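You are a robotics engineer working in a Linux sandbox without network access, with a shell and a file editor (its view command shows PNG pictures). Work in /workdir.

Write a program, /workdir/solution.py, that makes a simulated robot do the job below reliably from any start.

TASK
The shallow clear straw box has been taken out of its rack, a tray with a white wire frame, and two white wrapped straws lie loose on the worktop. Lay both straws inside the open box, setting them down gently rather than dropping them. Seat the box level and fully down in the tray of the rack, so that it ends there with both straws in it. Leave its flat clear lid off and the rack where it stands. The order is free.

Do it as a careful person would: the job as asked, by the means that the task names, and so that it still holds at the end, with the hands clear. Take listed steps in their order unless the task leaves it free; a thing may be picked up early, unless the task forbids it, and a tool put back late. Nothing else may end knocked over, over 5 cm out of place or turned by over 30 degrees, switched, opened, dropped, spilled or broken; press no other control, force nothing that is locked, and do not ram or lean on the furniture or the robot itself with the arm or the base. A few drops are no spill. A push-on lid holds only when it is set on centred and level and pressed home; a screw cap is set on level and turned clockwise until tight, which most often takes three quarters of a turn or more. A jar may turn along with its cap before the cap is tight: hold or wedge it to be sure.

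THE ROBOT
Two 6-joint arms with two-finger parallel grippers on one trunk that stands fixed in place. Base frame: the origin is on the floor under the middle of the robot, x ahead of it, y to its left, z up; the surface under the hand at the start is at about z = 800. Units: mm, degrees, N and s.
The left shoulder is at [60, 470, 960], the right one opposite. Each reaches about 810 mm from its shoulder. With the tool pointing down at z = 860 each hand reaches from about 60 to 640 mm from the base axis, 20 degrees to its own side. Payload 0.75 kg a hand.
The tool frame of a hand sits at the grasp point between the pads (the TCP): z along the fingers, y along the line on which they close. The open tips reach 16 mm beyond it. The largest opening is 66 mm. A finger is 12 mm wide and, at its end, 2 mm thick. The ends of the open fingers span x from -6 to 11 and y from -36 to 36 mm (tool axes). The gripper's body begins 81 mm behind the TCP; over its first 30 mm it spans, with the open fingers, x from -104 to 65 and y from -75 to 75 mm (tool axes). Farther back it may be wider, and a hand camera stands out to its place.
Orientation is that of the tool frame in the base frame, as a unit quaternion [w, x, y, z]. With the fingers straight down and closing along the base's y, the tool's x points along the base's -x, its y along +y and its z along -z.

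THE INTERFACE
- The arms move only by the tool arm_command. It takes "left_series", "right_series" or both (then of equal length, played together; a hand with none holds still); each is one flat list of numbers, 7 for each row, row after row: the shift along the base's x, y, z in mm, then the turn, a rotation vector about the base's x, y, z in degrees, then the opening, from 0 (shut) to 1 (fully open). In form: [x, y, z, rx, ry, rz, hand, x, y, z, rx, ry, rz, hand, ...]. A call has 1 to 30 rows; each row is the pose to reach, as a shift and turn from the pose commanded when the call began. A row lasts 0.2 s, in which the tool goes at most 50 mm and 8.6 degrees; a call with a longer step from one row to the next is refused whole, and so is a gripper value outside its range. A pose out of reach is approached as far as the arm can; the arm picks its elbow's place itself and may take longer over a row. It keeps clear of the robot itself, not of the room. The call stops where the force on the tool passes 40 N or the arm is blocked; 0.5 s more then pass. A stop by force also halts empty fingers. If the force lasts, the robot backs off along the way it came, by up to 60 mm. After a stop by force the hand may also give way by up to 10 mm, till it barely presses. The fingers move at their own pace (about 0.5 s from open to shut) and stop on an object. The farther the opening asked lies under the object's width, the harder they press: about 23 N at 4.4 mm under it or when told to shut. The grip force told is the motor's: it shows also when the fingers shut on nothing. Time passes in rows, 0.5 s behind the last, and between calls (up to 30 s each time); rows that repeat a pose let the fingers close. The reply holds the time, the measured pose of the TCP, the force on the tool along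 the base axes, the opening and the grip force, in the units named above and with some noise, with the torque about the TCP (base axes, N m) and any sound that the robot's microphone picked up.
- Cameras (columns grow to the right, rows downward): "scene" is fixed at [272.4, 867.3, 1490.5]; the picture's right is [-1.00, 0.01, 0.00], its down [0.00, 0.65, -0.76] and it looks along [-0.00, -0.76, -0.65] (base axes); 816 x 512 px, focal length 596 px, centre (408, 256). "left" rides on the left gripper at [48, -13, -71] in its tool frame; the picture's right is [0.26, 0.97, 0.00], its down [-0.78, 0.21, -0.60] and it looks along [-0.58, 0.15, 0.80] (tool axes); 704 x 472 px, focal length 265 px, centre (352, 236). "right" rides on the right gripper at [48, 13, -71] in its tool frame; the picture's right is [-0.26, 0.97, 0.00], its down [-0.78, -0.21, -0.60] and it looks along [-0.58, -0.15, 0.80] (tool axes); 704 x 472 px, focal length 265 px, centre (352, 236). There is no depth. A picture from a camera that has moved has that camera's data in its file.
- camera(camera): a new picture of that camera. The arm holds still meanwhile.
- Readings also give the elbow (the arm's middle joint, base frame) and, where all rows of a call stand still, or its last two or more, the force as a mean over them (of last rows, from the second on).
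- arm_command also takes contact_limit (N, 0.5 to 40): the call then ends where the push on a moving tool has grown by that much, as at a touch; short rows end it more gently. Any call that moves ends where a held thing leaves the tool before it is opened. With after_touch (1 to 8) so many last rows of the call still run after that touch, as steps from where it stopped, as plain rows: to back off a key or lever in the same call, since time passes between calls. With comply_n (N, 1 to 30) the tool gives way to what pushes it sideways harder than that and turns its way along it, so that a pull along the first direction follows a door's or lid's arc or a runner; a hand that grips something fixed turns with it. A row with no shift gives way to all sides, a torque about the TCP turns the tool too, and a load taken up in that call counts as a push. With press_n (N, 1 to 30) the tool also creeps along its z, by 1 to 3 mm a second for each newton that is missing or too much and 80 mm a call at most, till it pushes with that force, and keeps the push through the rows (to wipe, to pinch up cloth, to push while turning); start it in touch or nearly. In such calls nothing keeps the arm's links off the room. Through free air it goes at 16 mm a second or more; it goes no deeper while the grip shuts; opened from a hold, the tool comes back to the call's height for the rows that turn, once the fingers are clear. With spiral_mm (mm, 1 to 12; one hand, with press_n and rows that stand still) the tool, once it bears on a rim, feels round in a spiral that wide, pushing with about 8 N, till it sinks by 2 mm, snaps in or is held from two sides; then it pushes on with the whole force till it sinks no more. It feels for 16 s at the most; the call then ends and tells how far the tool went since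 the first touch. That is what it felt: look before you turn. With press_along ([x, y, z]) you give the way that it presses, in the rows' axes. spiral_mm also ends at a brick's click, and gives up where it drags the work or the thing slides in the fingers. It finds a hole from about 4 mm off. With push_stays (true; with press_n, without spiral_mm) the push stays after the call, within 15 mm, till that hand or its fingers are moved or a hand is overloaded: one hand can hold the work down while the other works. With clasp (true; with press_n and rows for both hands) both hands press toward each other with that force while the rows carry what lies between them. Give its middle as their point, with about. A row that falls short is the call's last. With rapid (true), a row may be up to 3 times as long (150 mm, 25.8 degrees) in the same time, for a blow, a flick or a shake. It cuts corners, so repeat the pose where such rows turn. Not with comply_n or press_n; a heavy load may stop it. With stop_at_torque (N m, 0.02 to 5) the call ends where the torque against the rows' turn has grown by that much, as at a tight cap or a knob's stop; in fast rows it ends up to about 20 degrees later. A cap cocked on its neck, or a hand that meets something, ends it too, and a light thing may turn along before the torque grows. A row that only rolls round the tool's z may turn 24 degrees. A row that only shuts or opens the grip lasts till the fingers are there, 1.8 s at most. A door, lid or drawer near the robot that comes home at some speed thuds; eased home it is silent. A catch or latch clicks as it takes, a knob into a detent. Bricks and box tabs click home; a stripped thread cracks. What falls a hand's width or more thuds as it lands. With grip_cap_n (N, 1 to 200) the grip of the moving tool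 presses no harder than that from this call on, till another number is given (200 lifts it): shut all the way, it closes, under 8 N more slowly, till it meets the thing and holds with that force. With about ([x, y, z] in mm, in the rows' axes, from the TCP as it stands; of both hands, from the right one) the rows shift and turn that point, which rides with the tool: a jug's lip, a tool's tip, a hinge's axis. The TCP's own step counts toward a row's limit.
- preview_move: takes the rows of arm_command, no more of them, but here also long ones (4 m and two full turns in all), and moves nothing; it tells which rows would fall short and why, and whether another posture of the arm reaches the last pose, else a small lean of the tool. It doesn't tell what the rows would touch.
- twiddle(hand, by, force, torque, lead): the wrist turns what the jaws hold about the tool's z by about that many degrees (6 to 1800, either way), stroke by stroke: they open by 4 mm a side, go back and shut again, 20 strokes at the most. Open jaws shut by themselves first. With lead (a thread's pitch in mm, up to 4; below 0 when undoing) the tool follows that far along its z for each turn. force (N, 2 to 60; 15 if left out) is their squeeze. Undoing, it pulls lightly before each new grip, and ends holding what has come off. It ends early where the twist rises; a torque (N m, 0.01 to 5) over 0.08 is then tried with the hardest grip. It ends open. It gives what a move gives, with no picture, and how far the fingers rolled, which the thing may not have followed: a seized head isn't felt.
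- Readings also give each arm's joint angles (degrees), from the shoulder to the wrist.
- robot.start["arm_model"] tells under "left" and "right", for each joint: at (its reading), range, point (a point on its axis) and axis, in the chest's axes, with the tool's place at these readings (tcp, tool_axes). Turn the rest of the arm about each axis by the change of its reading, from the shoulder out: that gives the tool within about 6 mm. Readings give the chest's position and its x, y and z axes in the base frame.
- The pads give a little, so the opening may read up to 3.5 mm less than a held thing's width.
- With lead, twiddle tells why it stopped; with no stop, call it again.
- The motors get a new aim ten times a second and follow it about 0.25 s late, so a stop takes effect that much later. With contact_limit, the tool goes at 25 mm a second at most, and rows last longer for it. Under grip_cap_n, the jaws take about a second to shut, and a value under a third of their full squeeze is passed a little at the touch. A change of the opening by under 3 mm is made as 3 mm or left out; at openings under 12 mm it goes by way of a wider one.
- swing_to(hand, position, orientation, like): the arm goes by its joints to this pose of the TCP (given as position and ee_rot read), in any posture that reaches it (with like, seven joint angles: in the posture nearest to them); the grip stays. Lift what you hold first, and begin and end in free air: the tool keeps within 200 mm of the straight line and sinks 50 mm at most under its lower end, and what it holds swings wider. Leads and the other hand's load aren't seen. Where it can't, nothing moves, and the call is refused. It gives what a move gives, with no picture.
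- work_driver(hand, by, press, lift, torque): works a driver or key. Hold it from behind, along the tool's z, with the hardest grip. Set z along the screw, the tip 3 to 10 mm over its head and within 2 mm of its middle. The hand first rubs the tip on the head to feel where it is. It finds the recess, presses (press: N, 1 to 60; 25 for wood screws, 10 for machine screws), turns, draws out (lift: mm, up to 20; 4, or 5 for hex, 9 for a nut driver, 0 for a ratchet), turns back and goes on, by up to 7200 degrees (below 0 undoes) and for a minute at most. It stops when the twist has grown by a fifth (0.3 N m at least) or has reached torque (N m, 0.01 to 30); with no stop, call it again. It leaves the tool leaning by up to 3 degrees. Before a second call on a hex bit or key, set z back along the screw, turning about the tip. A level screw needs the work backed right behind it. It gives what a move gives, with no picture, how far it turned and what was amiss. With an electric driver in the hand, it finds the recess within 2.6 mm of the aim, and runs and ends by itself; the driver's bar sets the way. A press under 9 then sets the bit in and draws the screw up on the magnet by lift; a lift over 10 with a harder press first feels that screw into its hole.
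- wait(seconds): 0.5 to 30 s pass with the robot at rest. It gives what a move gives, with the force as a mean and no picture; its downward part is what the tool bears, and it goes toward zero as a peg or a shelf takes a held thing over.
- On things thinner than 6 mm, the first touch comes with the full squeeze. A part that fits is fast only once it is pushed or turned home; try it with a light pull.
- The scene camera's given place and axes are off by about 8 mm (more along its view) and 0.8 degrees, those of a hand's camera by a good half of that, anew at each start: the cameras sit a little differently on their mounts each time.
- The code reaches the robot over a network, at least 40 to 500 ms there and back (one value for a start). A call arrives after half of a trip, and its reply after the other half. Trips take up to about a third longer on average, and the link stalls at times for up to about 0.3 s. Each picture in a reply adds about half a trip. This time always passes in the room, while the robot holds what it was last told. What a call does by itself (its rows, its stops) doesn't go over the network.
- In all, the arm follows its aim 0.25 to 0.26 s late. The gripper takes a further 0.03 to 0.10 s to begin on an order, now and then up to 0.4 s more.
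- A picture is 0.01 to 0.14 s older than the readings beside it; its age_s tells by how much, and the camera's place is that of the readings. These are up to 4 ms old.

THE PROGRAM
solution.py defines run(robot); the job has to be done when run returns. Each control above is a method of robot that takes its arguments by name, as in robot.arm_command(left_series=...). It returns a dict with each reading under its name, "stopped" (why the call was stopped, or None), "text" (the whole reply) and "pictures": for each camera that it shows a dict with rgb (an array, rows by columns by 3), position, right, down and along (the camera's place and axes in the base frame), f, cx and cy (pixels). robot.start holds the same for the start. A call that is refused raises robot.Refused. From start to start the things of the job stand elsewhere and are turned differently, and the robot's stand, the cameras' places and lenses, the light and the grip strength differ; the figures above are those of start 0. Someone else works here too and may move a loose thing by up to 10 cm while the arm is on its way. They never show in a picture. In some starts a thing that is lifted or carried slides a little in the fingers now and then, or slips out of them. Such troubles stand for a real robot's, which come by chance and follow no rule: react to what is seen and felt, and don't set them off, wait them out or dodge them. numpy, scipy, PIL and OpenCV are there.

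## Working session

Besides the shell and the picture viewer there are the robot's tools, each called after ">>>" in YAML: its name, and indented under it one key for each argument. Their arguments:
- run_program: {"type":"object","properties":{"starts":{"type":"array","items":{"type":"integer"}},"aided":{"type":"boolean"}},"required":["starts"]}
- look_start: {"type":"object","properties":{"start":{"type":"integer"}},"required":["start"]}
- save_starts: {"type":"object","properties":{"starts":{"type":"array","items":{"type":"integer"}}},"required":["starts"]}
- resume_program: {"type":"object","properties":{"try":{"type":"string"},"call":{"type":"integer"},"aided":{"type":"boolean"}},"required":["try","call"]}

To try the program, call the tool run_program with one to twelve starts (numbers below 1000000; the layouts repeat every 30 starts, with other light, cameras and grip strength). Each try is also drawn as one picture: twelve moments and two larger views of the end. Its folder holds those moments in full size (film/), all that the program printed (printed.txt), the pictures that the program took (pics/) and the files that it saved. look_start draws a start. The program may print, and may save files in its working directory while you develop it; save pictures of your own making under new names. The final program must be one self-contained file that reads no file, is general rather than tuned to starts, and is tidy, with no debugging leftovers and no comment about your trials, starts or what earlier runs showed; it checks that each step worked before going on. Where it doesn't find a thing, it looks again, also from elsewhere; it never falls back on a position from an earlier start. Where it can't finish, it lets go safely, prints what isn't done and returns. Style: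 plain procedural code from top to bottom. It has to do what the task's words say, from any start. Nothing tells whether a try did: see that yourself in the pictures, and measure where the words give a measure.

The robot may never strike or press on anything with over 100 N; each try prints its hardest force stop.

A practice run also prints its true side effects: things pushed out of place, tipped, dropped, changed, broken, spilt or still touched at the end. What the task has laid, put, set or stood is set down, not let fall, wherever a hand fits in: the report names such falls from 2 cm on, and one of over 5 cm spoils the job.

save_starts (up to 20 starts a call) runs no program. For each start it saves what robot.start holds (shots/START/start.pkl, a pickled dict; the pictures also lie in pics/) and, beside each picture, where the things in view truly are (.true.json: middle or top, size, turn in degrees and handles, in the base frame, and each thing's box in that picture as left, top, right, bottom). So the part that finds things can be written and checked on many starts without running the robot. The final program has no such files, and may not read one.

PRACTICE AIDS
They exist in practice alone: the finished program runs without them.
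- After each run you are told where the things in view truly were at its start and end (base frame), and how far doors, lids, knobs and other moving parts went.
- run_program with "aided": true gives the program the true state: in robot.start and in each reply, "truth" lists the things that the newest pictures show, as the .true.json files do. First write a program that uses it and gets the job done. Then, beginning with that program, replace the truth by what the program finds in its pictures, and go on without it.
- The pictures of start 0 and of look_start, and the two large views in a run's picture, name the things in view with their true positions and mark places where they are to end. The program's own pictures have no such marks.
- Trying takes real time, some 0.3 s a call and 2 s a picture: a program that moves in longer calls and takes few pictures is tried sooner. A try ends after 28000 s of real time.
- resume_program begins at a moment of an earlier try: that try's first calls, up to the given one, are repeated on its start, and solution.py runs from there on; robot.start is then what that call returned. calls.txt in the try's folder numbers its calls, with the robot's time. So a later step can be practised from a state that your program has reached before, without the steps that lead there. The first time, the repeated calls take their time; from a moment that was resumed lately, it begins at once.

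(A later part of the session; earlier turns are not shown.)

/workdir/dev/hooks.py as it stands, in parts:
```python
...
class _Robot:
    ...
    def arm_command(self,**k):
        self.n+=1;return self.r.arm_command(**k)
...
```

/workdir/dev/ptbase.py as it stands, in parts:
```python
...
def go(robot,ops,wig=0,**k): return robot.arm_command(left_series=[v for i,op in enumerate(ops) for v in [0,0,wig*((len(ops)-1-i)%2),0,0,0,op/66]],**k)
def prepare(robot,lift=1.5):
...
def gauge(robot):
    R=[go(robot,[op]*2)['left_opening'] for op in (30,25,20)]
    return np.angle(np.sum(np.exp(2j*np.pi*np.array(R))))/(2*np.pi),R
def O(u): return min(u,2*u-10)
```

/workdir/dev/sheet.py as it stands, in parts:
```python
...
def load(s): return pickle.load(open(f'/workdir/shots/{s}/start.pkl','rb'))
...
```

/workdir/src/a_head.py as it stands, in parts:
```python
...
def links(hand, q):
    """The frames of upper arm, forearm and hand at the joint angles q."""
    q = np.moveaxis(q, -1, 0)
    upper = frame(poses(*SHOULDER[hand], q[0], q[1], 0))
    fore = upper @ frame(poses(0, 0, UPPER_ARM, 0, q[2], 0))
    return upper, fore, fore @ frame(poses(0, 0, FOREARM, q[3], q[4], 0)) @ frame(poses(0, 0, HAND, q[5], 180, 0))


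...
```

>>> resume_program:
  try: "030_start19"
  call: 25

```text
start 19: the program ran to its end; ended at 70 s after 10 calls; force stops 0; side effects: straw broken; picture: runs/049_start19/film.png
truly, at the start (base frame, mm): wrapped straw middle [449.0, 152.0, 803.0], turned -69.0 degrees; clear straw box middle [324.0, 7.0, 820.0], turned 87.0 degrees; wrapped straw middle [336.0, 337.0, 803.0], turned 160.0 degrees; cup rack top [310.0, -218.0, 804.0], turned 153.0 degrees; cup rack middle [300.0, -238.0, 904.0], turned 153.0 degrees; bottle cap middle [616.0, 441.0, 917.0], turned -30.0 degrees; bottle cap middle [671.0, 399.0, 954.0], turned -20.0 degrees
truly, at the end (base frame, mm): wrapped straw middle [449.0, 152.0, 803.0], turned -69.0 degrees; clear straw box middle [324.0, 7.0, 820.0], turned 87.0 degrees; wrapped straw middle [337.0, 336.0, 803.0], turned 160.0 degrees; cup rack top [310.0, -218.0, 804.0], turned 153.0 degrees; sesame oil bottle middle [616.0, 441.0, 870.0], turned -30.0 degrees; bottle cap middle [616.0, 441.0, 917.0], turned -30.0 degrees; cup rack middle [300.0, -238.0, 904.0], turned 153.0 degrees; glove box middle [450.0, 650.0, 821.0], turned -90.0 degrees; vinegar bottle middle [671.0, 399.0, 880.0], turned -20.0 degrees; straw box lid middle [330.0, -550.0, 802.0], turned -90.0 degrees; chilli oil bottle middle [663.0, 456.0, 877.0], turned -50.0 degrees; pepper jar middle [638.0, 528.0, 863.0], turned -90.0 degrees; bottle cap middle [663.0, 456.0, 930.0], turned -50.0 degrees; jar lid middle [638.0, 528.0, 902.0], turned -90.0 degrees; bottle cap middle [671.0, 399.0, 954.0], turned -20.0 degrees; turntable tray middle [691.0, 478.0, 820.0], turned to -0.0 degrees (shut 0.0, open 360.0)
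truly, parts that move: turntable tray turns from 0 (shut) to 360 (open) degrees: -0 at the start, -0 to -0 on the way, -0 at the end
lifted 2 [-0.7 -0.6  1.2 -0.   0.  -0.4]
6.3 32.8
10.2 10.1 0.1 63.9
9 8.2 0.1 66.7
8 8.4 0.0 69.6
```

```bash
cd /workdir && tail -c 600 runs/031_start19/printed.txt; python -c "
import numpy as np
for st in (19,3,7,0):
    D=np.load('runs/032_start%d/D.npy'%st)
    print('start',st)
    U=lambda o:np.maximum(o,(o+10)/2)
    ua=U(D[:,4]);g=D[:,2]+np.round(ua-D[:,2])
    print(' | '.join('%d: %.1f g%.1f>%.1f/%.1f%s'%(i,ua[i],g[i],D[i,5],D[i,6],'*%.1f'%D[i,7] if D[i,7]>1.6 else '') for i in range(26)))
"
```

```text
9@1.4 | 17.4: 10.7/6.0@1.3 10.7/5.6@1.4 | 17.2: 10.1/13.6@1.2 10.1/13.2@1.5 | 17.2: 10.5/6.9@1.3 10.5/6.7@1.4 | 18.7: 10.7/5.2@1.3 10.7/5.5@1.4 | 18.5: 10.7/6.6@1.1 10.7/6.0@1.4 |
9.3 19.1: 10.5/7.9@1.3 10.5/7.3@1.4 | 18.7: 10.7/5.6@1.3 10.7/5.0@1.4 | 17.2: 10.5/7.3@1.3 10.5/7.5@1.5 | 18.3: 10.5/6.4@1.3 10.5/6.6@1.4 | 18.5: 10.7/6.8@1.4 10.7/5.7@1.4 | 18.7: 10.7/5.5@1.3 10.7/4.8@1.4 |
9.0 17.0: 10.5/7.4@1.3 10.5/7.7@1.4 | 17.4: 10.7/5.9@1.1 10.7/5.6@1.4 | 17.8: 10.1/14.2@1.1 10.1/14.5@1.4 | 17.8: 10.1/14.4@1.5 10.1/14.5@1.4 | 18.3: 10.5/6.8@1.2 10.5/5.8@1.5 | 17.6: 10.7/5.2@1.4 10.7/5.4@1.4 |
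start 19
0: 11.8 g12.1>12.0/0.0 | 1: 9.8 g9.9>10.1/0.1 | 2: 9.1 g9.1>8.0/0.2 | 3: 11.2 g10.9>10.9/0.2 | 4: 9.8 g10.0>10.1/0.2 | 5: 9.6 g10.0>10.1/0.0 | 6: 10.9 g11.0>10.9/0.1 | 7: 11.9 g12.0>12.0/0.2 | 8: 11.1 g10.9>10.9/0.0 | 9: 10.1 g10.0>10.1/0.2 | 10: 11.4 g11.0>10.9/0.0 | 11: 10.0 g9.9>10.1/0.1 | 12: 11.3 g11.0>10.9/0.0 | 13: 11.2 g11.1>10.9/0.0 | 14: 11.4 g11.9>10.9/0.1 | 15: 9.0 g8.9>8.0/0.1 | 16: 9.6 g9.9>10.1/0.0 | 17: 11.9 g12.1>12.0/0.1 | 18: 9.8 g9.9>10.1/0.1 | 19: 11.7 g12.0>12.0/0.0 | 20: 9.5 g9.0>8.0/0.0 | 21: 9.1 g9.1>8.0/0.0 | 22: 9.6 g10.0>10.1/0.2 | 23: 9.0 g9.0>8.0/0.1 | 24: 10.5 g11.0>10.9/0.1 | 25: 9.9 g10.0>10.1/0.1
start 3
0: 11.8 g12.1>11.9/0.1 | 1: 9.8 g9.9>10.1/0.1 | 2: 9.1 g9.1>8.0/0.2 | 3: 11.2 g10.9>10.8/0.1 | 4: 9.8 g10.1>10.1/0.1 | 5: 9.6 g9.9>10.1/0.2 | 6: 10.9 g11.0>10.8/0.1 | 7: 11.9 g12.1>11.9/0.1 | 8: 11.1 g11.1>10.8/0.1 | 9: 10.1 g10.1>10.1/0.0 | 10: 11.4 g11.8>10.8/0.0 | 11: 10.0 g10.0>10.1/0.0 | 12: 11.3 g11.1>10.8/0.1 | 13: 11.2 g10.8>10.8/0.0 | 14: 11.4 g11.0>10.8/0.0 | 15: 9.0 g8.9>8.0/0.1 | 16: 9.6 g10.0>10.1/0.0 | 17: 11.9 g11.9>11.9/0.1 | 18: 9.8 g10.0>10.1/0.1 | 19: 11.7 g11.8>11.9/0.1 | 20: 9.5 g9.8>8.0/0.1 | 21: 9.1 g8.9>8.0/0.0 | 22: 9.6 g10.0>10.1/0.0 | 23: 9.0 g9.0>8.0/0.2 | 24: 10.5 g10.1>10.8/0.1 | 25: 9.9 g9.8>10.1/0.0
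start 7
0: 11.8 g12.2>12.2/0.0 | 1: 9.8 g10.1>9.9/0.1 | 2: 9.1 g9.2>8.0/0.1 | 3: 11.2 g11.1>11.0/0.0 | 4: 9.8 g10.1>9.9/0.1 | 5: 9.6 g9.8>9.9/0.0 | 6: 10.9 g10.9>11.0/0.0 | 7: 11.9 g12.1>12.2/0.0 | 8: 11.1 g10.9>11.0/0.1 | 9: 10.1 g10.0>9.9/0.0 | 10: 11.4 g11.1>11.0/0.0 | 11: 10.0 g10.1>9.9/0.0 | 12: 11.3 g11.1>11.0/0.0 | 13: 11.2 g10.9>11.0/0.0 | 14: 11.4 g11.1>11.0/0.0 | 15: 9.0 g9.0>8.0/0.2 | 16: 9.6 g9.1>9.9/0.1 | 17: 11.9 g12.0>12.2/0.0 | 18: 9.8 g10.1>9.9/0.1 | 19: 11.7 g12.1>12.2/0.0 | 20: 9.5 g9.1>8.0/0.2 | 21: 9.1 g9.0>8.0/0.0 | 22: 9.6 g9.9>9.9/0.1 | 23: 9.0 g8.9>8.0/0.0 | 24: 10.5 g10.1>11.0/0.0 | 25: 9.9 g10.1>9.9/0.1
start 0
0: 11.8 g12.2>12.0/0.0 | 1: 9.8 g10.0>10.0/0.1 | 2: 9.1 g9.2>8.0/0.0 | 3: 11.2 g11.0>11.2/0.1 | 4: 9.8 g9.8>10.0/0.0 | 5: 9.6 g10.0>10.0/0.1 | 6: 10.9 g10.8>11.2/0.1 | 7: 11.9 g11.8>12.0/0.1 | 8: 11.1 g11.0>11.2/0.1 | 9: 10.1 g10.0>10.0/0.1 | 10: 11.4 g11.8>11.2/0.0 | 11: 10.0 g10.0>10.0/0.0 | 12: 11.3 g10.8>11.2/0.0 | 13: 11.2 g11.0>11.2/0.0 | 14: 11.4 g11.0>11.2/0.1 | 15: 9.0 g9.2>8.0/0.1 | 16: 9.6 g10.0>10.0/0.0 | 17: 11.9 g12.2>12.0/0.0 | 18: 9.8 g10.0>10.0/0.0 | 19: 11.7 g11.8>12.0/0.0 | 20: 9.5 g9.8>8.0/0.0 | 21: 9.1 g9.2>8.0/0.1 | 22: 9.6 g9.8>10.0/0.0 | 23: 9.0 g8.8>8.0/0.2 | 24: 10.5 g10.8>11.2/0.1 | 25: 9.9 g9.8>10.0/0.0
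```

```bash
cd /workdir && cat dev/ptbase.py - > solution.py <<'E'
def run(robot):
    rng=np.random.default_rng();prepare(robot);D=[]
    for i in range(240):
        mode=i%2;go(robot,[30],grip_cap_n=200);ph,R=gauge(robot);t0=go(robot,[20])
        ua=rng.uniform(8.9,11.0);g=ph+round(ua-ph);ask=O(ua);time.sleep(rng.random()*.1)
        a=go(robot,[ask],grip_cap_n=[200,1.5][mode])
        b=go(robot,[ask])
        D.append([mode,g,ua,a['left_opening'],a['left_grasp_force'],b['left_opening'],b['left_grasp_force'],a['clock']-t0['clock'],b['clock']-a['clock'],*R])
        if max(a['left_grasp_force'],b['left_grasp_force'])>17: break
    np.save('D.npy',np.array(D));print(len(D))
E
cat > dev/pd.py <<'E'
import numpy as np,sys,glob
D=np.vstack([np.load(glob.glob('/workdir/runs/%03d_*/D.npy'%int(a))[0]) for a in sys.argv[1:]])
for m in np.unique(D[:,0]):
    k=np.flatnonzero(D[:,0]==m);print('mode',m,'n',len(k))
    k=k[np.lexsort((D[k,2],np.round(D[k,1],1)))];last=None
    for i in k:
        g=round(D[i,1],1)
        if g!=last: print('\n g%.1f'%g,end=': ');last=g
        print('%+.1f:%.1f/%s%s'%(D[i,2]-D[i,1],D[i,5],'%.0f'%D[i,6] if abs(D[i,6]-D[i,4])<1.5 else '%.0f>%.0f'%(D[i,4],D[i,6]),'*'*int(D[i,7]>1.8)+'~'*int(D[i,8]>1.4)),end=' ')
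    print()
E
```

```text
(no output)
```

>>> resume_program:
  try: "030_start19"
  call: 25

```text
start 19: the program ran to its end; ended at 702 s after 515 calls; force stops 0; side effects: straw is still touched; picture: runs/050_start19/film.png
truly, at the start (base frame, mm): wrapped straw middle [449.0, 152.0, 803.0], turned -69.0 degrees; clear straw box middle [324.0, 7.0, 820.0], turned 87.0 degrees; wrapped straw middle [336.0, 337.0, 803.0], turned 160.0 degrees; cup rack top [310.0, -218.0, 804.0], turned 153.0 degrees; cup rack middle [300.0, -238.0, 904.0], turned 153.0 degrees; bottle cap middle [616.0, 441.0, 917.0], turned -30.0 degrees; bottle cap middle [671.0, 399.0, 954.0], turned -20.0 degrees
truly, at the end (base frame, mm): wrapped straw middle [449.0, 152.0, 803.0], turned -69.0 degrees; clear straw box middle [324.0, 7.0, 820.0], turned 87.0 degrees; wrapped straw middle [342.0, 335.0, 803.0], turned 159.0 degrees; cup rack top [310.0, -218.0, 804.0], turned 153.0 degrees; sesame oil bottle middle [616.0, 441.0, 870.0], turned -30.0 degrees; bottle cap middle [616.0, 441.0, 917.0], turned -30.0 degrees; cup rack middle [300.0, -238.0, 904.0], turned 153.0 degrees; glove box middle [450.0, 650.0, 821.0], turned -90.0 degrees; vinegar bottle middle [671.0, 399.0, 880.0], turned -20.0 degrees; straw box lid middle [330.0, -550.0, 802.0], turned -90.0 degrees; chilli oil bottle middle [663.0, 456.0, 877.0], turned -50.0 degrees; pepper jar middle [638.0, 528.0, 863.0], turned -90.0 degrees; bottle cap middle [663.0, 456.0, 930.0], turned -50.0 degrees; bottle cap middle [671.0, 399.0, 954.0], turned -20.0 degrees; jar lid middle [638.0, 528.0, 902.0], turned -90.0 degrees; turntable tray middle [691.0, 478.0, 820.0], turned to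 -0.0 degrees (shut 0.0, open 360.0)
truly, parts that move: turntable tray turns from 0 (shut) to 360 (open) degrees: -0 at the start, -0 to -0 on the way, -0 at the end
lifted 3 [-1.   0.   0.9 -0.1  0.  -0.4]
73
```

```bash
cd /workdir && python dev/pd.py 50; python -c "
import numpy as np
np.set_printoptions(linewidth=200,precision=2,suppress=True)
D=np.load('runs/050_start19/D.npy'); print(D[-4:])"
```

```text
mode 0.0 n 37

 g9.0: +0.1:9.0/3 +0.1:9.0/3 
 g9.1: +0.3:9.0/3 
 g9.2: -0.2:9.0/3* -0.1:9.0/19>4 -0.1:9.0/3 -0.0:9.0/3 +0.1:9.0/3 +0.3:9.2/2 +0.3:9.0/3 +0.3:9.0/3 +0.5:10.3/0 
 g9.3: -0.2:9.0/4* 
 g9.4: -0.3:9.0/3* +0.5:10.5/0 
 g9.7: -0.2:9.4/0* 
 g10.0: -0.4:10.1/0 -0.2:10.1/0 -0.1:10.1/14>0 +0.0:10.9/4 
 g10.1: -0.3:10.1/0 -0.1:10.1/0 +0.2:10.1/0 
 g10.2: -0.5:10.3/0 -0.5:10.3/0 -0.4:10.3/0 -0.2:10.3/0 -0.1:10.3/0 +0.3:10.3/0 +0.3:10.3/0 +0.4:10.3/0 
 g10.4: -0.5:10.5/0 -0.3:10.5/0 
 g11.0: -0.0:11.3/1 
 g11.1: -0.4:11.1/0>2* 
 g11.2: -0.5:11.1/0 -0.5:11.1/0 
mode 1.0 n 36

 g9.0: +0.2:9.2/13>2 +0.3:8.6/13>6 +0.4:9.0/14>3 
 g9.1: -0.1:8.2/14 -0.1:8.2/13 -0.0:9.2/0>2* -0.0:9.2/13>2 +0.0:9.2/14>2* +0.2:10.9/3 
 g9.2: -0.1:9.2/2* +0.3:9.2/13>3 +0.3:9.2/13>2 +0.3:9.2/13>3 +0.4:10.3/0 
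 g9.4: -0.4:8.4/12 
 g10.0: -0.1:10.1/0 -0.0:9.4/8>1 +0.3:10.1/0 +0.4:10.9/3 
 g10.1: +0.2:10.1/0 +0.3:10.1/0 +0.3:10.1/0 
 g10.2: -0.5:10.3/0 -0.5:10.3/0 -0.2:10.3/0 -0.1:10.3/0 +0.1:10.3/0 +0.4:10.3/0 +0.4:10.3/0 
 g10.3: +0.1:11.1/2 
 g10.4: -0.2:10.5/0 +0.1:10.5/0 
 g10.5: -0.3:9.4/1 
 g11.0: -0.5:10.1/0 -0.2:10.1/0 
 g11.2: -0.2:10.3/0 
[[ 1.    9.14  9.02  8.2  13.3   8.2  13.3   1.7   1.   30.   25.2  20.2 ]
 [ 0.   10.2  10.5  10.3   0.1  10.3   0.2   1.5   1.1  30.2  25.2  20.2 ]
 [ 1.   10.2  10.28 10.3   0.1  10.3   0.    1.5   1.   30.2  25.2  20.2 ]
 [ 0.    9.2   9.08  8.   19.    9.    3.5   1.1   1.   30.2  25.2  20.2 ]]
```

```bash
cd /workdir && python -c "
import numpy as np
D=np.load('runs/050_start19/D.npy')
for i,d in enumerate(D[:73]): print(i,'cap' if d[0] else '   ','g%.2f ua%.2f  %.1f/%.1f (%.1f)  %.1f/%.1f (%.1f)'%(d[1],d[2],d[3],d[4],d[7],d[5],d[6],d[8]))"
```

```text
0     g9.97 ua9.99  10.9/2.9 (1.1)  10.9/3.6 (1.0)
1 cap g9.97 ua10.35  10.9/3.2 (1.5)  10.9/3.2 (1.0)
2     g10.97 ua10.94  11.3/1.3 (1.3)  11.3/1.0 (1.0)
3 cap g10.26 ua10.37  11.1/2.6 (1.5)  11.1/2.0 (1.0)
4     g11.14 ua10.71  16.4/0.0 (2.0)  11.1/2.3 (1.0)
5 cap g9.14 ua9.32  10.9/3.2 (1.6)  10.9/3.2 (1.1)
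6     g9.97 ua9.86  10.3/14.0 (1.1)  10.1/0.1 (0.8)
7 cap g9.97 ua9.92  8.6/7.9 (1.4)  9.4/0.9 (1.1)
8     g10.40 ua10.13  10.5/0.1 (1.1)  10.5/0.0 (1.0)
9 cap g9.40 ua9.04  8.4/11.8 (1.7)  8.4/11.6 (1.0)
10     g9.26 ua9.07  9.0/3.3 (2.0)  9.0/3.5 (1.0)
11 cap g10.97 ua10.47  10.1/0.1 (1.5)  10.1/0.0 (1.0)
12     g9.97 ua9.56  10.1/0.0 (1.1)  10.1/0.1 (1.0)
13 cap g8.97 ua9.33  8.2/13.6 (1.7)  9.0/2.6 (1.0)
14     g9.20 ua9.70  10.3/0.1 (1.3)  10.3/0.0 (1.0)
15 cap g9.20 ua9.47  8.2/13.0 (1.6)  9.2/1.8 (1.0)
16     g9.20 ua9.52  9.0/2.4 (1.3)  9.0/3.1 (1.0)
17 cap g10.14 ua10.39  10.1/0.0 (1.5)  10.1/0.1 (1.0)
18     g10.14 ua10.00  10.1/0.1 (1.3)  10.1/0.1 (1.0)
19 cap g10.14 ua10.31  10.1/0.0 (1.5)  10.1/0.0 (1.1)
20     g10.14 ua10.32  10.1/0.0 (1.2)  10.1/0.0 (1.1)
21 cap g9.14 ua9.10  12.2/0.1 (1.9)  9.2/2.2 (1.1)
22     g10.20 ua9.97  10.3/0.1 (1.4)  10.3/0.1 (1.0)
23 cap g10.20 ua10.12  10.3/0.1 (1.5)  10.3/0.0 (1.0)
24     g9.20 ua9.13  9.0/2.9 (1.3)  9.0/3.3 (1.0)
25 cap g9.14 ua9.12  8.2/13.4 (1.6)  9.2/1.7 (1.1)
26     g10.20 ua10.64  10.3/0.0 (1.3)  10.3/0.1 (1.0)
27 cap g10.20 ua10.64  10.3/0.0 (1.5)  10.3/0.0 (1.0)
28     g10.20 ua9.75  10.3/0.1 (1.1)  10.3/0.0 (1.0)
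29 cap g10.20 ua10.03  10.3/0.1 (1.5)  10.3/0.1 (1.1)
30     g10.20 ua10.07  10.3/0.0 (1.3)  10.3/0.0 (1.1)
31 cap g10.20 ua10.58  10.3/0.0 (1.5)  10.3/0.1 (1.1)
32     g10.20 ua9.74  10.3/0.0 (1.3)  10.3/0.1 (1.0)
33 cap g9.20 ua9.46  8.4/12.8 (1.7)  9.2/2.7 (1.1)
34     g9.20 ua9.16  9.0/2.3 (1.3)  9.0/2.7 (1.0)
35 cap g9.20 ua9.48  8.2/13.0 (1.7)  9.2/2.8 (1.0)
36     g11.20 ua10.71  11.1/0.0 (1.3)  11.1/0.0 (1.0)
37 cap g10.20 ua9.74  10.3/0.0 (1.5)  10.3/0.1 (1.0)
38     g10.20 ua10.45  10.3/0.1 (1.2)  10.3/0.0 (1.1)
39 cap g10.20 ua9.73  10.3/0.1 (1.5)  10.3/0.0 (1.1)
40     g10.14 ua9.88  10.1/0.1 (1.3)  10.1/0.0 (1.1)
41 cap g9.97 ua10.25  10.1/0.1 (1.5)  10.1/0.0 (1.0)
42     g8.97 ua9.06  9.0/3.3 (1.1)  9.0/3.1 (1.1)
43 cap g8.97 ua9.24  8.2/13.4 (1.7)  8.6/6.2 (1.0)
44     g9.70 ua9.54  9.4/0.0 (1.8)  9.4/0.1 (1.1)
45 cap g10.50 ua10.16  9.4/0.8 (1.4)  9.4/0.9 (1.1)
46     g10.40 ua9.94  10.5/0.1 (1.2)  10.5/0.1 (1.1)
47 cap g10.40 ua10.55  10.5/0.0 (1.5)  10.5/0.1 (1.0)
48     g9.40 ua9.89  10.5/0.0 (1.2)  10.5/0.1 (1.1)
49 cap g10.40 ua10.20  10.5/0.0 (1.5)  10.5/0.0 (1.0)
50     g9.40 ua9.10  9.0/2.7 (2.0)  9.0/2.8 (1.1)
51 cap g9.14 ua9.16  8.2/13.8 (1.9)  9.2/2.3 (1.2)
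52     g9.20 ua9.50  9.0/2.9 (1.3)  9.0/2.7 (1.0)
53 cap g10.14 ua10.45  10.1/0.0 (1.4)  10.1/0.0 (1.1)
54     g9.14 ua9.46  9.0/2.8 (1.3)  9.0/2.7 (1.0)
55 cap g9.14 ua9.02  8.2/13.4 (1.6)  8.2/13.8 (1.0)
56     g9.20 ua9.48  9.2/2.0 (1.3)  9.2/2.4 (1.0)
57 cap g9.20 ua9.60  10.3/0.1 (1.5)  10.3/0.1 (1.1)
58     g9.20 ua8.96  9.0/3.3 (2.1)  9.0/3.4 (1.0)
59 cap g10.97 ua10.73  10.1/0.0 (1.5)  10.1/0.1 (1.0)
60     g8.97 ua9.09  9.0/3.1 (1.3)  9.0/3.1 (1.0)
61 cap g9.97 ua9.83  10.1/0.1 (1.4)  10.1/0.1 (1.0)
62     g9.97 ua9.77  10.1/0.0 (1.2)  10.1/0.0 (1.0)
63 cap g8.97 ua9.14  8.2/13.4 (1.6)  9.2/2.3 (1.1)
64     g10.20 ua9.73  10.3/0.0 (1.3)  10.3/0.0 (1.0)
65 cap g11.20 ua10.95  10.3/0.1 (1.5)  10.3/0.1 (1.0)
66     g11.20 ua10.71  11.1/0.0 (1.1)  11.1/0.2 (1.0)
67 cap g9.20 ua9.09  9.0/1.9 (2.5)  9.2/1.9 (1.1)
68     g9.20 ua9.28  9.0/2.8 (1.3)  9.0/2.7 (1.0)
69 cap g9.14 ua9.02  8.2/13.3 (1.7)  8.2/13.3 (1.0)
70     g10.20 ua10.50  10.3/0.1 (1.5)  10.3/0.2 (1.1)
71 cap g10.20 ua10.28  10.3/0.1 (1.5)  10.3/0.0 (1.0)
72     g9.20 ua9.08  8.0/19.0 (1.1)  9.0/3.5 (1.0)
```

```bash
cd /workdir && cat dev/ptbase.py - > solution.py <<'E'
def run(robot):
    rng=np.random.default_rng();prepare(robot,2);D=[]
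    for i in range(70):
        ph,R=gauge(robot);t0=go(robot,[20])
        g=8.65+(ph-8.65)%1;ua=g+rng.uniform(-.25,.25);ask=O(ua);time.sleep(rng.random()*.1)
        a=go(robot,[ask]);go(robot,[ask]*3,wig=.6)
        b=go(robot,[ask])
        D.append([0,g,ua,a['left_opening'],a['left_grasp_force'],b['left_opening'],b['left_grasp_force'],a['clock']-t0['clock'],b['clock']-a['clock']-1.3,*R])
        if max(a['left_grasp_force'],b['left_grasp_force'])>15 or b['left_grasp_force']<2: break
    np.save('D.npy',np.array(D));print(len(D))
    print(' '.join('%.2f%+.1f:%.1f/%.1f/%.1f%s'%(d[1],d[2]-d[1],d[5],d[4],d[6],'*'*int(d[7]>1.6)) for d in D))
E
```

```text
(no output)
```

>>> resume_program:
  try: "030_start19"
  call: 25

```text
start 19: the program ran to its end; ended at 68 s after 10 calls; force stops 0; side effects: straw is still touched; picture: runs/051_start19/film.png
truly, at the start (base frame, mm): wrapped straw middle [449.0, 152.0, 803.0], turned -69.0 degrees; clear straw box middle [324.0, 7.0, 820.0], turned 87.0 degrees; wrapped straw middle [336.0, 337.0, 803.0], turned 160.0 degrees; cup rack top [310.0, -218.0, 804.0], turned 153.0 degrees; cup rack middle [300.0, -238.0, 904.0], turned 153.0 degrees; bottle cap middle [616.0, 441.0, 917.0], turned -30.0 degrees; bottle cap middle [671.0, 399.0, 954.0], turned -20.0 degrees
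truly, at the end (base frame, mm): wrapped straw middle [449.0, 152.0, 803.0], turned -69.0 degrees; clear straw box middle [324.0, 7.0, 820.0], turned 87.0 degrees; wrapped straw middle [337.0, 337.0, 803.0], turned 161.0 degrees; cup rack top [310.0, -218.0, 804.0], turned 153.0 degrees; sesame oil bottle middle [616.0, 441.0, 870.0], turned -30.0 degrees; bottle cap middle [616.0, 441.0, 917.0], turned -30.0 degrees; cup rack middle [300.0, -238.0, 904.0], turned 153.0 degrees; vinegar bottle middle [671.0, 399.0, 880.0], turned -20.0 degrees; straw box lid middle [330.0, -550.0, 802.0], turned -90.0 degrees; chilli oil bottle middle [663.0, 456.0, 877.0], turned -50.0 degrees; pepper jar middle [638.0, 528.0, 863.0], turned -90.0 degrees; bottle cap middle [663.0, 456.0, 930.0], turned -50.0 degrees; jar lid middle [638.0, 528.0, 902.0], turned -90.0 degrees; bottle cap middle [671.0, 399.0, 954.0], turned -20.0 degrees; turntable tray middle [691.0, 478.0, 820.0], turned to -0.0 degrees (shut 0.0, open 360.0); spice turntable middle [691.0, 478.0, 805.0], turned -90.0 degrees
truly, parts that move: turntable tray turns from 0 (shut) to 360 (open) degrees: -0 at the start, -0 to -0 on the way, -0 at the end
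lifted 2 [ 0.5 -1.   1.9  0.3  0.  -0.3]
1
8.97+0.1:9.7/15.8/15.2
```

>>> resume_program:
  try: "030_start0"
  call: 25

```text
start 0: the program ran to its end; ended at 126 s after 60 calls; force stops 0; side effects: straw is still touched; picture: runs/052_start0/film.png
truly, at the start (base frame, mm): wrapped straw middle [271.0, 240.0, 803.0], turned -58.0 degrees; clear straw box middle [450.0, 151.0, 820.0], turned -177.0 degrees; wrapped straw middle [439.0, 387.0, 803.0], turned -169.0 degrees; cup rack top [443.0, -75.0, 804.0], turned -100.0 degrees; cup rack middle [464.0, -79.0, 904.0], turned -100.0 degrees; bottle cap middle [616.0, 491.0, 917.0], turned -30.0 degrees; bottle cap middle [671.0, 449.0, 954.0], turned -20.0 degrees
truly, at the end (base frame, mm): wrapped straw middle [270.0, 241.0, 803.0], turned -58.0 degrees; clear straw box middle [450.0, 151.0, 820.0], turned -177.0 degrees; wrapped straw middle [439.0, 387.0, 803.0], turned -169.0 degrees; cup rack top [443.0, -75.0, 804.0], turned -100.0 degrees; straw box lid middle [330.0, -500.0, 802.0], turned -90.0 degrees; cup rack middle [464.0, -79.0, 904.0], turned -100.0 degrees; left sink cupboard door middle [239.0, 179.0, 435.0], turned to 0.0 degrees (shut 0.0, open 108.0); sesame oil bottle middle [616.0, 491.0, 870.0], turned -30.0 degrees; bottle cap middle [616.0, 491.0, 917.0], turned -30.0 degrees
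truly, parts that move: left sink cupboard door turns from 0 (shut) to 108 (open) degrees: 0 at the start, 0 to 0 on the way, 0 at the end
lifted 3 [-0.8  0.6  2.3  0.1 -0.1  0.3]
8
8.94-0.1:9.6/13.3/13.7 9.46+0.1:9.6/10.4/10.8 8.66+0.1:9.6/11.3/11.6 8.66-0.1:9.2/11.5/11.3* 9.34+0.2:10.0/3.2/3.7 9.06-0.2:9.2/11.1/11.4 9.34+0.0:9.2/11.4/11.2 9.34+0.1:7.6/20.9/20.5*
```

```bash
cd /workdir && cat dev/ptbase.py - > solution.py <<'E'
def run(robot):
    rng=np.random.default_rng();prepare(robot,2);D=[]
    for i in range(60):
        ph,R=gauge(robot);t0=go(robot,[20])
        g=9.35+(ph-9.35)%1;ua=g+.35;ask=O(ua);time.sleep(rng.random()*.1)
        a=go(robot,[ask]);go(robot,[ask]*3,wig=.6)
        b=go(robot,[ask])
        D.append([0,g,ua,a['left_opening'],a['left_grasp_force'],b['left_opening'],b['left_grasp_force'],a['clock']-t0['clock'],b['clock']-a['clock']-1.3,'allow a turn' in b['text'],*R])
        if max(a['left_grasp_force'],b['left_grasp_force'])>12: break
        if rng.random()<.5:
            ph,R=gauge(robot);go(robot,[10.3+(ph-10.3)%1+.35])
    np.save('D.npy',np.array(D));print(len(D))
    print(' '.join('%.2f:%.1f/%.1f/%.1f%s%s'%(d[1],d[5],d[4],d[6],'*'*int(d[7]>1.6)+'~'*int(d[8]>1.5),'h'*int(d[9])) for d in D))
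E
```

```text
(no output)
```

>>> resume_program:
  try: "030_start19"
  call: 25

```text
start 19: the program ran to its end; ended at 774 s after 551 calls; force stops 0; side effects: straw is still touched; picture: runs/053_start19/film.png
truly, at the start (base frame, mm): wrapped straw middle [449.0, 152.0, 803.0], turned -69.0 degrees; clear straw box middle [324.0, 7.0, 820.0], turned 87.0 degrees; wrapped straw middle [336.0, 337.0, 803.0], turned 160.0 degrees; cup rack top [310.0, -218.0, 804.0], turned 153.0 degrees; cup rack middle [300.0, -238.0, 904.0], turned 153.0 degrees; bottle cap middle [616.0, 441.0, 917.0], turned -30.0 degrees; bottle cap middle [671.0, 399.0, 954.0], turned -20.0 degrees
truly, at the end (base frame, mm): wrapped straw middle [449.0, 152.0, 803.0], turned -69.0 degrees; clear straw box middle [324.0, 7.0, 820.0], turned 87.0 degrees; wrapped straw middle [337.0, 340.0, 803.0], turned 160.0 degrees; cup rack top [310.0, -218.0, 804.0], turned 153.0 degrees; sesame oil bottle middle [616.0, 441.0, 870.0], turned -30.0 degrees; bottle cap middle [616.0, 441.0, 917.0], turned -30.0 degrees; cup rack middle [300.0, -238.0, 904.0], turned 153.0 degrees; glove box middle [450.0, 650.0, 821.0], turned -90.0 degrees; vinegar bottle middle [671.0, 399.0, 880.0], turned -20.0 degrees; straw box lid middle [330.0, -550.0, 802.0], turned -90.0 degrees; chilli oil bottle middle [663.0, 456.0, 877.0], turned -50.0 degrees; pepper jar middle [638.0, 528.0, 863.0], turned -90.0 degrees; bottle cap middle [663.0, 456.0, 930.0], turned -50.0 degrees; jar lid middle [638.0, 528.0, 902.0], turned -90.0 degrees; bottle cap middle [671.0, 399.0, 954.0], turned -20.0 degrees; turntable tray middle [691.0, 478.0, 820.0], turned to -0.0 degrees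 (shut 0.0, open 360.0)
truly, parts that move: turntable tray turns from 0 (shut) to 360 (open) degrees: -0 at the start, -0 to -0 on the way, -0 at the end
lifted 2 [-0.7 -0.5  1.5 -0.   0.1 -0.5]
60
9.97:10.9/3.1/3.6h 10.26:11.1/2.3/2.7h 10.14:10.9/3.3/2.8h 9.40:10.7/6.6/5.8h 10.26:11.1/2.2/2.7h 10.14:10.9/3.1/3.0h 9.40:10.7/5.9/6.4h 10.20:11.1/2.7/2.7h 10.14:10.9/3.1/2.9h 9.90:10.9/3.9/3.8h 9.46:10.7/6.1/5.8h 10.20:11.1/3.4/3.1h 9.40:10.7/6.2/6.7h 10.20:11.1/3.3/2.7h 9.40:10.7/6.2/6.8h 10.20:11.1/2.5/2.7h 9.40:10.7/6.2/5.8h 10.20:11.1/2.5/2.6h 10.34:11.1/3.0/3.1h 9.40:10.7/6.0/6.0h 10.20:11.1/3.1/2.9h 10.14:10.9/3.1/3.2h 10.26:11.1/1.9/2.3h 10.14:11.1/3.2/2.8h 9.90:10.9/3.3/3.3h 9.46:10.7/6.4/5.8h 9.70:10.9/4.2/4.9h 9.40:10.7/5.8/6.4h 9.70:10.7/4.5/5.3h 9.77:10.9/4.0/4.8h 10.14:11.1/2.8/2.8h 10.14:10.9/3.2/3.0h 9.97:10.9/3.9/3.6h 9.97:10.9/3.0/3.2h 9.40:10.7/6.0/6.4h 10.20:11.1/2.5/3.3h 10.14:11.1/3.0/2.8h 9.40:10.7/6.2/6.5h 9.70:10.7/4.9/4.7h 9.77:10.9/4.6/4.9h 9.90:10.9/3.9/3.9h 9.97:10.9/3.4/3.4h 9.97:10.9/3.0/3.6h 9.97:10.9/3.8/2.8h 9.97:10.9/3.6/3.1h 10.20:11.1/3.0/3.0h 9.77:10.9/4.3/4.3h 9.90:10.9/3.6/3.5h 10.26:11.1/2.5/2.4h 9.50:10.7/5.7/5.1h 9.77:10.9/4.2/4.5h 9.90:10.9/4.0/4.2h 10.26:11.1/2.9/2.7h 10.26:11.1/2.1/2.3h 10.26:11.1/2.8/3.0h 9.70:10.9/4.5/3.9h 9.57:10.7/4.6/5.5h 9.50:10.7/5.7/5.9h 10.20:11.1/2.7/2.8h 10.14:10.9/2.6/2.7h
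```

>>> resume_program:
  try: "030_start0"
  call: 25

```text
start 0: the program ran to its end; ended at 65 s after 10 calls; force stops 0; side effects: none; picture: runs/054_start0/film.png
truly, at the start (base frame, mm): wrapped straw middle [271.0, 240.0, 803.0], turned -58.0 degrees; clear straw box middle [450.0, 151.0, 820.0], turned -177.0 degrees; wrapped straw middle [439.0, 387.0, 803.0], turned -169.0 degrees; cup rack top [443.0, -75.0, 804.0], turned -100.0 degrees; cup rack middle [464.0, -79.0, 904.0], turned -100.0 degrees; bottle cap middle [616.0, 491.0, 917.0], turned -30.0 degrees; bottle cap middle [671.0, 449.0, 954.0], turned -20.0 degrees
truly, at the end (base frame, mm): wrapped straw middle [270.0, 241.0, 803.0], turned -58.0 degrees; clear straw box middle [450.0, 151.0, 820.0], turned -177.0 degrees; wrapped straw middle [439.0, 387.0, 803.0], turned -169.0 degrees; cup rack top [443.0, -75.0, 804.0], turned -100.0 degrees; straw box lid middle [330.0, -500.0, 802.0], turned -90.0 degrees; cup rack middle [464.0, -79.0, 904.0], turned -100.0 degrees; left sink cupboard door middle [239.0, 179.0, 435.0], turned to 0.0 degrees (shut 0.0, open 108.0); sesame oil bottle middle [616.0, 491.0, 870.0], turned -30.0 degrees; bottle cap middle [616.0, 491.0, 917.0], turned -30.0 degrees
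truly, parts that move: left sink cupboard door turns from 0 (shut) to 108 (open) degrees: 0 at the start, 0 to 0 on the way, 0 at the end
lifted 2 [-1.1  0.5  1.6  0.   0.   0.3]
1
9.94:10.4/16.9/0.1h
```

```bash
cd /workdir && cat > solution.py <<'E'
def go(robot,ops,wig=0,**k): return robot.arm_command(left_series=[v for i,op in enumerate(ops) for v in [0,0,wig*((len(ops)-1-i)%2),0,0,0,op/66]],**k)
def run(robot):
    for u0,asks in ((13,(12.2,11.9,11.6,11.4,11.2,11.0,10.7,10.4)),(14,(12.6,12.4,12.1,12.0,11.9,11.6,11.3,11.0)),(11,(10.6,10.4,10.1,9.8,11.4,11.6,11.9,12.1,12.4,12.6)),(10,(10.4,10.6,11.0,11.4,11.9,12.1)),(12,(11.6,11.4,11,10.6,10.4,10))):
        o=[]
        for ask in asks:
            go(robot,[24]);p=go(robot,[u0]);a=go(robot,[ask]);b=go(robot,[ask]*2)
            o.append('%.1f>%.1f: %.1f(%.1f) %.1f(%.1f) |'%(p['left_opening'],ask,a['left_opening'],a['clock']-p['clock'],b['left_opening'],b['clock']-a['clock']))
        print(*o)
E
```

```text
(no output)
```

>>> run_program:
  starts: [19]
  aided: true

```text
start 19: the program ran to its end; ended at 186 s after 152 calls; force stops 0; side effects: none; picture: runs/055_start19/film.png
truly, at the start (base frame, mm): wrapped straw middle [449.0, 152.0, 803.0], turned -69.0 degrees; clear straw box middle [324.0, 7.0, 820.0], turned 87.0 degrees; wrapped straw middle [336.0, 337.0, 803.0], turned 160.0 degrees; cup rack top [310.0, -218.0, 804.0], turned 153.0 degrees; cup rack middle [300.0, -238.0, 904.0], turned 153.0 degrees; bottle cap middle [616.0, 441.0, 917.0], turned -30.0 degrees; bottle cap middle [671.0, 399.0, 954.0], turned -20.0 degrees
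truly, at the end (base frame, mm): wrapped straw middle [449.0, 152.0, 803.0], turned -69.0 degrees; clear straw box middle [324.0, 7.0, 820.0], turned 87.0 degrees; wrapped straw middle [336.0, 337.0, 803.0], turned 160.0 degrees; cup rack top [310.0, -218.0, 804.0], turned 153.0 degrees; cup rack middle [300.0, -238.0, 904.0], turned 153.0 degrees; bottle cap middle [616.0, 441.0, 917.0], turned -30.0 degrees; bottle cap middle [671.0, 399.0, 954.0], turned -20.0 degrees
13.2>12.2: 13.2(1.1) 13.2(1.2) | 13.2>11.9: 13.2(1.0) 13.2(1.3) | 13.2>11.6: 13.2(1.0) 13.2(1.2) | 13.2>11.4: 11.1(1.2) 11.1(1.2) | 13.2>11.2: 11.1(1.5) 11.1(1.2) | 13.2>11.0: 11.1(1.2) 11.1(1.2) | 13.2>10.7: 10.3(1.5) 10.3(1.2) | 13.2>10.4: 10.3(1.5) 10.3(1.3) |
14.3>12.6: 14.3(1.1) 14.3(1.2) | 14.3>12.4: 11.1(1.1) 11.1(1.2) | 14.3>12.1: 11.1(1.6) 11.1(1.2) | 14.3>12.0: 11.1(1.6) 11.1(1.2) | 14.3>11.9: 11.1(1.5) 11.1(1.2) | 14.3>11.6: 11.1(1.0) 11.1(1.2) | 14.3>11.3: 11.1(1.0) 11.1(1.2) | 14.3>11.0: 11.1(1.5) 11.1(1.2) |
11.1>10.6: 11.1(1.0) 11.1(1.2) | 11.1>10.4: 11.1(1.1) 11.1(1.2) | 11.1>10.1: 10.3(1.5) 10.3(1.2) | 11.3>9.8: 10.3(1.5) 10.3(1.2) | 11.3>11.4: 11.3(1.1) 11.3(1.2) | 11.3>11.6: 11.3(1.0) 11.3(1.2) | 11.3>11.9: 11.3(1.0) 11.3(1.2) | 11.3>12.1: 11.3(1.0) 11.3(1.2) | 11.3>12.4: 11.3(1.1) 11.3(1.2) | 11.3>12.6: 11.3(1.0) 11.3(1.2) |
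10.3>10.4: 10.3(1.0) 10.3(1.3) | 10.3>10.6: 10.3(1.0) 10.3(1.3) | 10.3>11.0: 10.3(1.0) 10.3(1.2) | 10.3>11.4: 11.3(1.5) 11.3(1.3) | 10.3>11.9: 10.3(1.1) 10.3(1.2) | 10.3>12.1: 13.2(1.6) 13.2(1.2) |
12.4>11.6: 12.4(1.1) 12.4(1.2) | 12.4>11.4: 12.4(1.0) 12.4(1.3) | 12.4>11.0: 11.1(1.6) 11.1(1.2) | 12.2>10.6: 10.3(1.6) 10.3(1.2) | 12.2>10.4: 10.1(1.2) 10.1(1.3) | 12.0>10.0: 10.1(1.2) 10.1(1.2) |
```

```bash
cd /workdir && cat dev/ptbase.py - > solution.py <<'E'
def run(robot):
    rng=np.random.default_rng();prepare(robot,2);D=[]
    for i in range(60):
        ph,R=gauge(robot);g=9.45+(ph-9.45)%1;t0=go(robot,[g+3]);time.sleep(rng.random()*.1)
        mode=i%2*(g>9.93);keep=11.55 if mode else g+.75
        a=go(robot,[O(g-.25),keep,keep,keep],wig=.6);go(robot,[keep]*3,wig=.6)
        b=go(robot,[keep])
        D.append([mode,g,keep,a['left_opening'],a['left_grasp_force'],b['left_opening'],b['left_grasp_force'],a['clock']-t0['clock'],b['clock']-a['clock']-1.3,'allow a turn' in b['text'],t0['left_opening']])
        if max(a['left_grasp_force'],b['left_grasp_force'])>12: break
    np.save('D.npy',np.array(D));print(len(D))
    print(' '.join('%d %.2f:%.1f/%.1f/%.1f%s%s |'%(d[0],d[1],d[5],d[4],d[6],'*'*int(d[7]>1.7)+'~'*int(d[8]>1.3),'h'*int(d[9])) for d in D))
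E
```

```text
(no output)
```

>>> resume_program:
  try: "030_start0"
  call: 25

```text
start 0: the program ran to its end; ended at 582 s after 424 calls; force stops 0; side effects: straw is still touched; picture: runs/056_start0/film.png
truly, at the start (base frame, mm): wrapped straw middle [271.0, 240.0, 803.0], turned -58.0 degrees; clear straw box middle [450.0, 151.0, 820.0], turned -177.0 degrees; wrapped straw middle [439.0, 387.0, 803.0], turned -169.0 degrees; cup rack top [443.0, -75.0, 804.0], turned -100.0 degrees; cup rack middle [464.0, -79.0, 904.0], turned -100.0 degrees; bottle cap middle [616.0, 491.0, 917.0], turned -30.0 degrees; bottle cap middle [671.0, 449.0, 954.0], turned -20.0 degrees
truly, at the end (base frame, mm): wrapped straw middle [271.0, 241.0, 803.0], turned -58.0 degrees; clear straw box middle [450.0, 151.0, 820.0], turned -177.0 degrees; wrapped straw middle [439.0, 387.0, 803.0], turned -169.0 degrees; cup rack top [443.0, -75.0, 804.0], turned -100.0 degrees; straw box lid middle [330.0, -500.0, 802.0], turned -90.0 degrees; cup rack middle [464.0, -79.0, 904.0], turned -100.0 degrees; left sink cupboard door middle [239.0, 179.0, 435.0], turned to 0.0 degrees (shut 0.0, open 108.0); sesame oil bottle middle [616.0, 491.0, 870.0], turned -30.0 degrees; bottle cap middle [616.0, 491.0, 917.0], turned -30.0 degrees
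truly, parts that move: left sink cupboard door turns from 0 (shut) to 108 (open) degrees: 0 at the start, 0 to 0 on the way, 0 at the end
lifted 3 [-0.8  0.6  2.3  0.1 -0.1  0.3]
60
0 9.94:11.2/3.0/2.7h | 1 10.06:11.2/2.5/2.6h | 0 10.06:11.2/2.2/2.6h | 1 10.06:11.2/2.0/2.0h | 0 10.06:11.2/2.3/2.1h | 1 10.06:11.2/2.0/2.4h | 0 10.06:11.2/1.8/2.0*h | 1 10.20:11.2/2.2/1.9h | 0 10.20:11.2/2.1/2.3h | 1 10.20:11.2/2.5/2.4h | 0 10.06:11.2/2.0/2.4h | 1 10.06:11.2/1.8/2.1h | 0 10.06:11.2/2.4/2.4h | 1 10.06:11.2/2.2/2.5h | 0 10.06:11.2/2.5/2.1h | 1 10.06:11.2/2.7/2.3h | 0 10.06:11.2/2.2/2.2h | 1 10.06:11.2/2.7/2.1h | 0 10.06:11.2/2.3/2.2h | 1 10.06:11.2/2.5/2.4h | 0 10.06:11.2/2.6/2.4h | 1 10.06:11.2/3.0/2.1h | 0 10.06:11.2/2.5/2.2h | 1 10.06:11.2/2.1/2.4h | 0 10.06:11.2/2.7/2.9h | 1 10.06:11.2/2.1/2.5h | 0 10.06:11.2/2.3/2.4h | 1 10.06:11.2/2.1/2.1h | 0 10.06:11.2/2.2/2.3h | 1 10.06:11.2/2.1/2.4h | 0 10.06:11.2/2.1/2.6h | 1 10.06:11.2/2.3/2.2h | 0 10.06:11.2/2.9/2.0h | 1 10.06:11.2/2.2/2.3h | 0 10.06:11.2/2.4/2.1h | 1 10.06:11.2/2.3/2.7h | 0 10.06:11.2/2.3/2.2h | 1 10.06:11.2/2.7/1.9h | 0 10.06:11.2/2.4/2.3h | 1 10.06:11.2/2.2/2.3h | 0 10.06:11.2/2.2/2.3h | 1 10.06:11.2/2.0/2.3h | 0 10.06:11.2/2.2/1.8h | 1 10.06:11.2/1.9/2.3h | 0 10.06:11.2/2.0/2.1h | 1 10.06:11.2/2.4/2.8h | 0 10.06:11.2/2.5/2.3h | 1 10.06:11.2/2.4/2.3h | 0 10.06:11.2/2.4/2.6h | 1 10.06:11.2/2.0/2.2h | 0 10.06:11.2/2.2/2.0h | 1 10.06:11.2/2.4/2.4h | 0 10.06:11.2/2.7/2.2h | 1 10.06:11.2/2.0/2.3h | 0 10.06:11.2/2.6/2.6h | 1 10.06:11.2/2.8/2.4h | 0 10.06:11.2/2.8/2.2h | 1 10.06:11.2/2.0/2.6h | 0 10.06:11.2/2.1/2.7h | 1 10.06:11.2/2.2/2.6h |
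```

```bash
cd /workdir && python - <<'E'
import pickle,sys,numpy as np
sys.path.insert(0,'dev')
exec(open('src/a_head.py').read())
S=pickle.load(open('runs/030_start0/sent.pkl','rb'))
for r in S:
    if 83<r['t']<88:
        T=links('left',np.vstack([r['c0'],r['commands']]))[2]
        print(r['t'],np.round(T[1:,:3,3]-T[0,:3,3],2),np.round(Rotation.from_matrix(T[1:,:3,:3]@T[0,:3,:3].T).as_rotvec(degrees=True),3))
E
```

```text
83.5 [[ 0.   -0.01 -1.1 ]] [[-0.002  0.002 -0.004]]
84.4 [[ 0.   -0.01 -1.1 ]] [[-0.002  0.002 -0.004]]
85.3 [[ 0.   -0.01 -1.1 ]] [[-0.002  0.002 -0.004]]
86.9 [[ 2.99 -2.53 13.74]] [[-0.945 -1.241  0.209]]
```

```bash
cd /workdir && cat > solution.py <<'E'
def run(robot):
    ask=11.55
    for i in range(12):
        t=robot.start['clock'] if i==0 else r['clock']
        r=robot.arm_command(left_series=[2.99,-2.53,13.74,-0.945,-1.241,0.209,ask/66])
        print('%.1f/%.1f(%.1f)%s'%(r['left_opening'],r['left_grasp_force'],r['clock']-t,r['stopped'] or ''),end=' ')
        if r['left_grasp_force']>12: break
        t=r['clock']
        r=robot.arm_command(left_series=[-2.99,2.53,-13.74,0.945,1.241,-0.209,ask/66])
        print('%.1f/%.1f(%.1f)%s F%.0f |'%(r['left_opening'],r['left_grasp_force'],r['clock']-t,r['stopped'] or '',r['left_ft_force'][2]),end=' ')
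E
```

```text
(no output)
```

>>> resume_program:
  try: "030_start0"
  call: 46

```text
start 0: the program ran to its end; ended at 107 s after 24 calls; force stops 0; side effects: straw box is still touched; straw is still touched; picture: runs/057_start0/film.png
truly, at the start (base frame, mm): wrapped straw middle [271.0, 240.0, 803.0], turned -58.0 degrees; clear straw box middle [450.0, 151.0, 820.0], turned -177.0 degrees; wrapped straw middle [439.0, 387.0, 803.0], turned -169.0 degrees; cup rack top [443.0, -75.0, 804.0], turned -100.0 degrees; cup rack middle [464.0, -79.0, 904.0], turned -100.0 degrees; bottle cap middle [616.0, 491.0, 917.0], turned -30.0 degrees; bottle cap middle [671.0, 449.0, 954.0], turned -20.0 degrees
truly, at the end (base frame, mm): wrapped straw middle [435.0, 151.0, 807.0], turned -19.0 degrees; clear straw box middle [450.0, 150.0, 820.0], turned -177.0 degrees; wrapped straw middle [439.0, 387.0, 803.0], turned -169.0 degrees; cup rack top [443.0, -75.0, 804.0], turned -100.0 degrees; cup rack middle [464.0, -79.0, 904.0], turned -100.0 degrees; vinegar bottle middle [671.0, 449.0, 880.0], turned -20.0 degrees; sesame oil bottle middle [616.0, 491.0, 870.0], turned -30.0 degrees; bottle cap middle [616.0, 491.0, 917.0], turned -30.0 degrees; bottle cap middle [671.0, 449.0, 954.0], turned -20.0 degrees; chilli oil bottle middle [663.0, 506.0, 877.0], turned -50.0 degrees; potato middle [773.0, -69.0, 675.0], turned -25.0 degrees; oyster sauce bottle middle [731.0, 463.0, 897.0], turned 2.0 degrees; potato middle [734.0, -120.0, 671.0], turned -18.0 degrees; left sink cupboard door middle [239.0, 179.0, 435.0], turned to 0.0 degrees (shut 0.0, open 108.0); bottle cap middle [663.0, 506.0, 930.0], turned -50.0 degrees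; carrot scrap middle [804.0, 26.0, 622.0], turned -163.0 degrees
truly, parts that move: left sink cupboard door turns from 0 (shut) to 108 (open) degrees: 0 at the start, 0 to 0 on the way, 0 at the end
11.2/1.5(0.9) 11.2/1.6(1.0) F11 | 11.2/1.8(0.9) 11.2/2.2(0.9) F7 | 11.2/1.8(0.9) 11.2/1.9(0.9) F6 | 11.2/1.7(0.9) 11.2/2.3(0.9) F6 | 11.2/1.7(1.0) 11.2/2.0(1.0) F5 | 11.2/1.6(0.9) 11.2/1.5(0.9) F6 | 11.2/1.2(0.8) 11.2/1.4(1.0) F5 | 11.2/2.1(0.8) 11.2/1.8(0.9) F7 | 11.2/1.9(0.9) 11.2/1.7(0.9) F7 | 11.2/2.0(1.1) 11.2/1.4(1.0) F7 | 11.2/1.5(0.9) 11.2/1.3(0.9) F8 | 11.2/1.0(0.9) 11.2/1.4(0.9) F6 |
```

```bash
cd /workdir && sed -i 's/ask=11.55/ask=10.9/' solution.py
```

```text
(no output)
```

>>> resume_program:
  try: "030_start0"
  call: 46

```text
start 0: the program ran to its end; ended at 87 s after 1 calls; force stops 0; side effects: straw broken; picture: runs/058_start0/film.png
truly, at the start (base frame, mm): wrapped straw middle [271.0, 240.0, 803.0], turned -58.0 degrees; clear straw box middle [450.0, 151.0, 820.0], turned -177.0 degrees; wrapped straw middle [439.0, 387.0, 803.0], turned -169.0 degrees; cup rack top [443.0, -75.0, 804.0], turned -100.0 degrees; cup rack middle [464.0, -79.0, 904.0], turned -100.0 degrees; bottle cap middle [616.0, 491.0, 917.0], turned -30.0 degrees; bottle cap middle [671.0, 449.0, 954.0], turned -20.0 degrees
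truly, at the end (base frame, mm): wrapped straw middle [434.0, 152.0, 807.0], turned -19.0 degrees; clear straw box middle [450.0, 151.0, 820.0], turned -177.0 degrees; wrapped straw middle [439.0, 387.0, 803.0], turned -169.0 degrees; cup rack top [443.0, -75.0, 804.0], turned -100.0 degrees; cup rack middle [464.0, -79.0, 904.0], turned -100.0 degrees; vinegar bottle middle [671.0, 449.0, 880.0], turned -20.0 degrees; sesame oil bottle middle [616.0, 491.0, 870.0], turned -30.0 degrees; bottle cap middle [616.0, 491.0, 917.0], turned -30.0 degrees; bottle cap middle [671.0, 449.0, 954.0], turned -20.0 degrees; chilli oil bottle middle [663.0, 506.0, 877.0], turned -50.0 degrees; potato middle [773.0, -69.0, 675.0], turned -25.0 degrees; oyster sauce bottle middle [731.0, 463.0, 897.0], turned 2.0 degrees; bottle cap middle [663.0, 506.0, 930.0], turned -50.0 degrees; left sink cupboard door middle [239.0, 179.0, 435.0], turned to 0.0 degrees (shut 0.0, open 108.0); potato middle [734.0, -120.0, 671.0], turned -18.0 degrees; carrot scrap middle [804.0, 26.0, 622.0], turned -163.0 degrees
truly, parts that move: left sink cupboard door turns from 0 (shut) to 108 (open) degrees: 0 at the start, 0 to 0 on the way, 0 at the end
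8.0/22.2(1.6)
```

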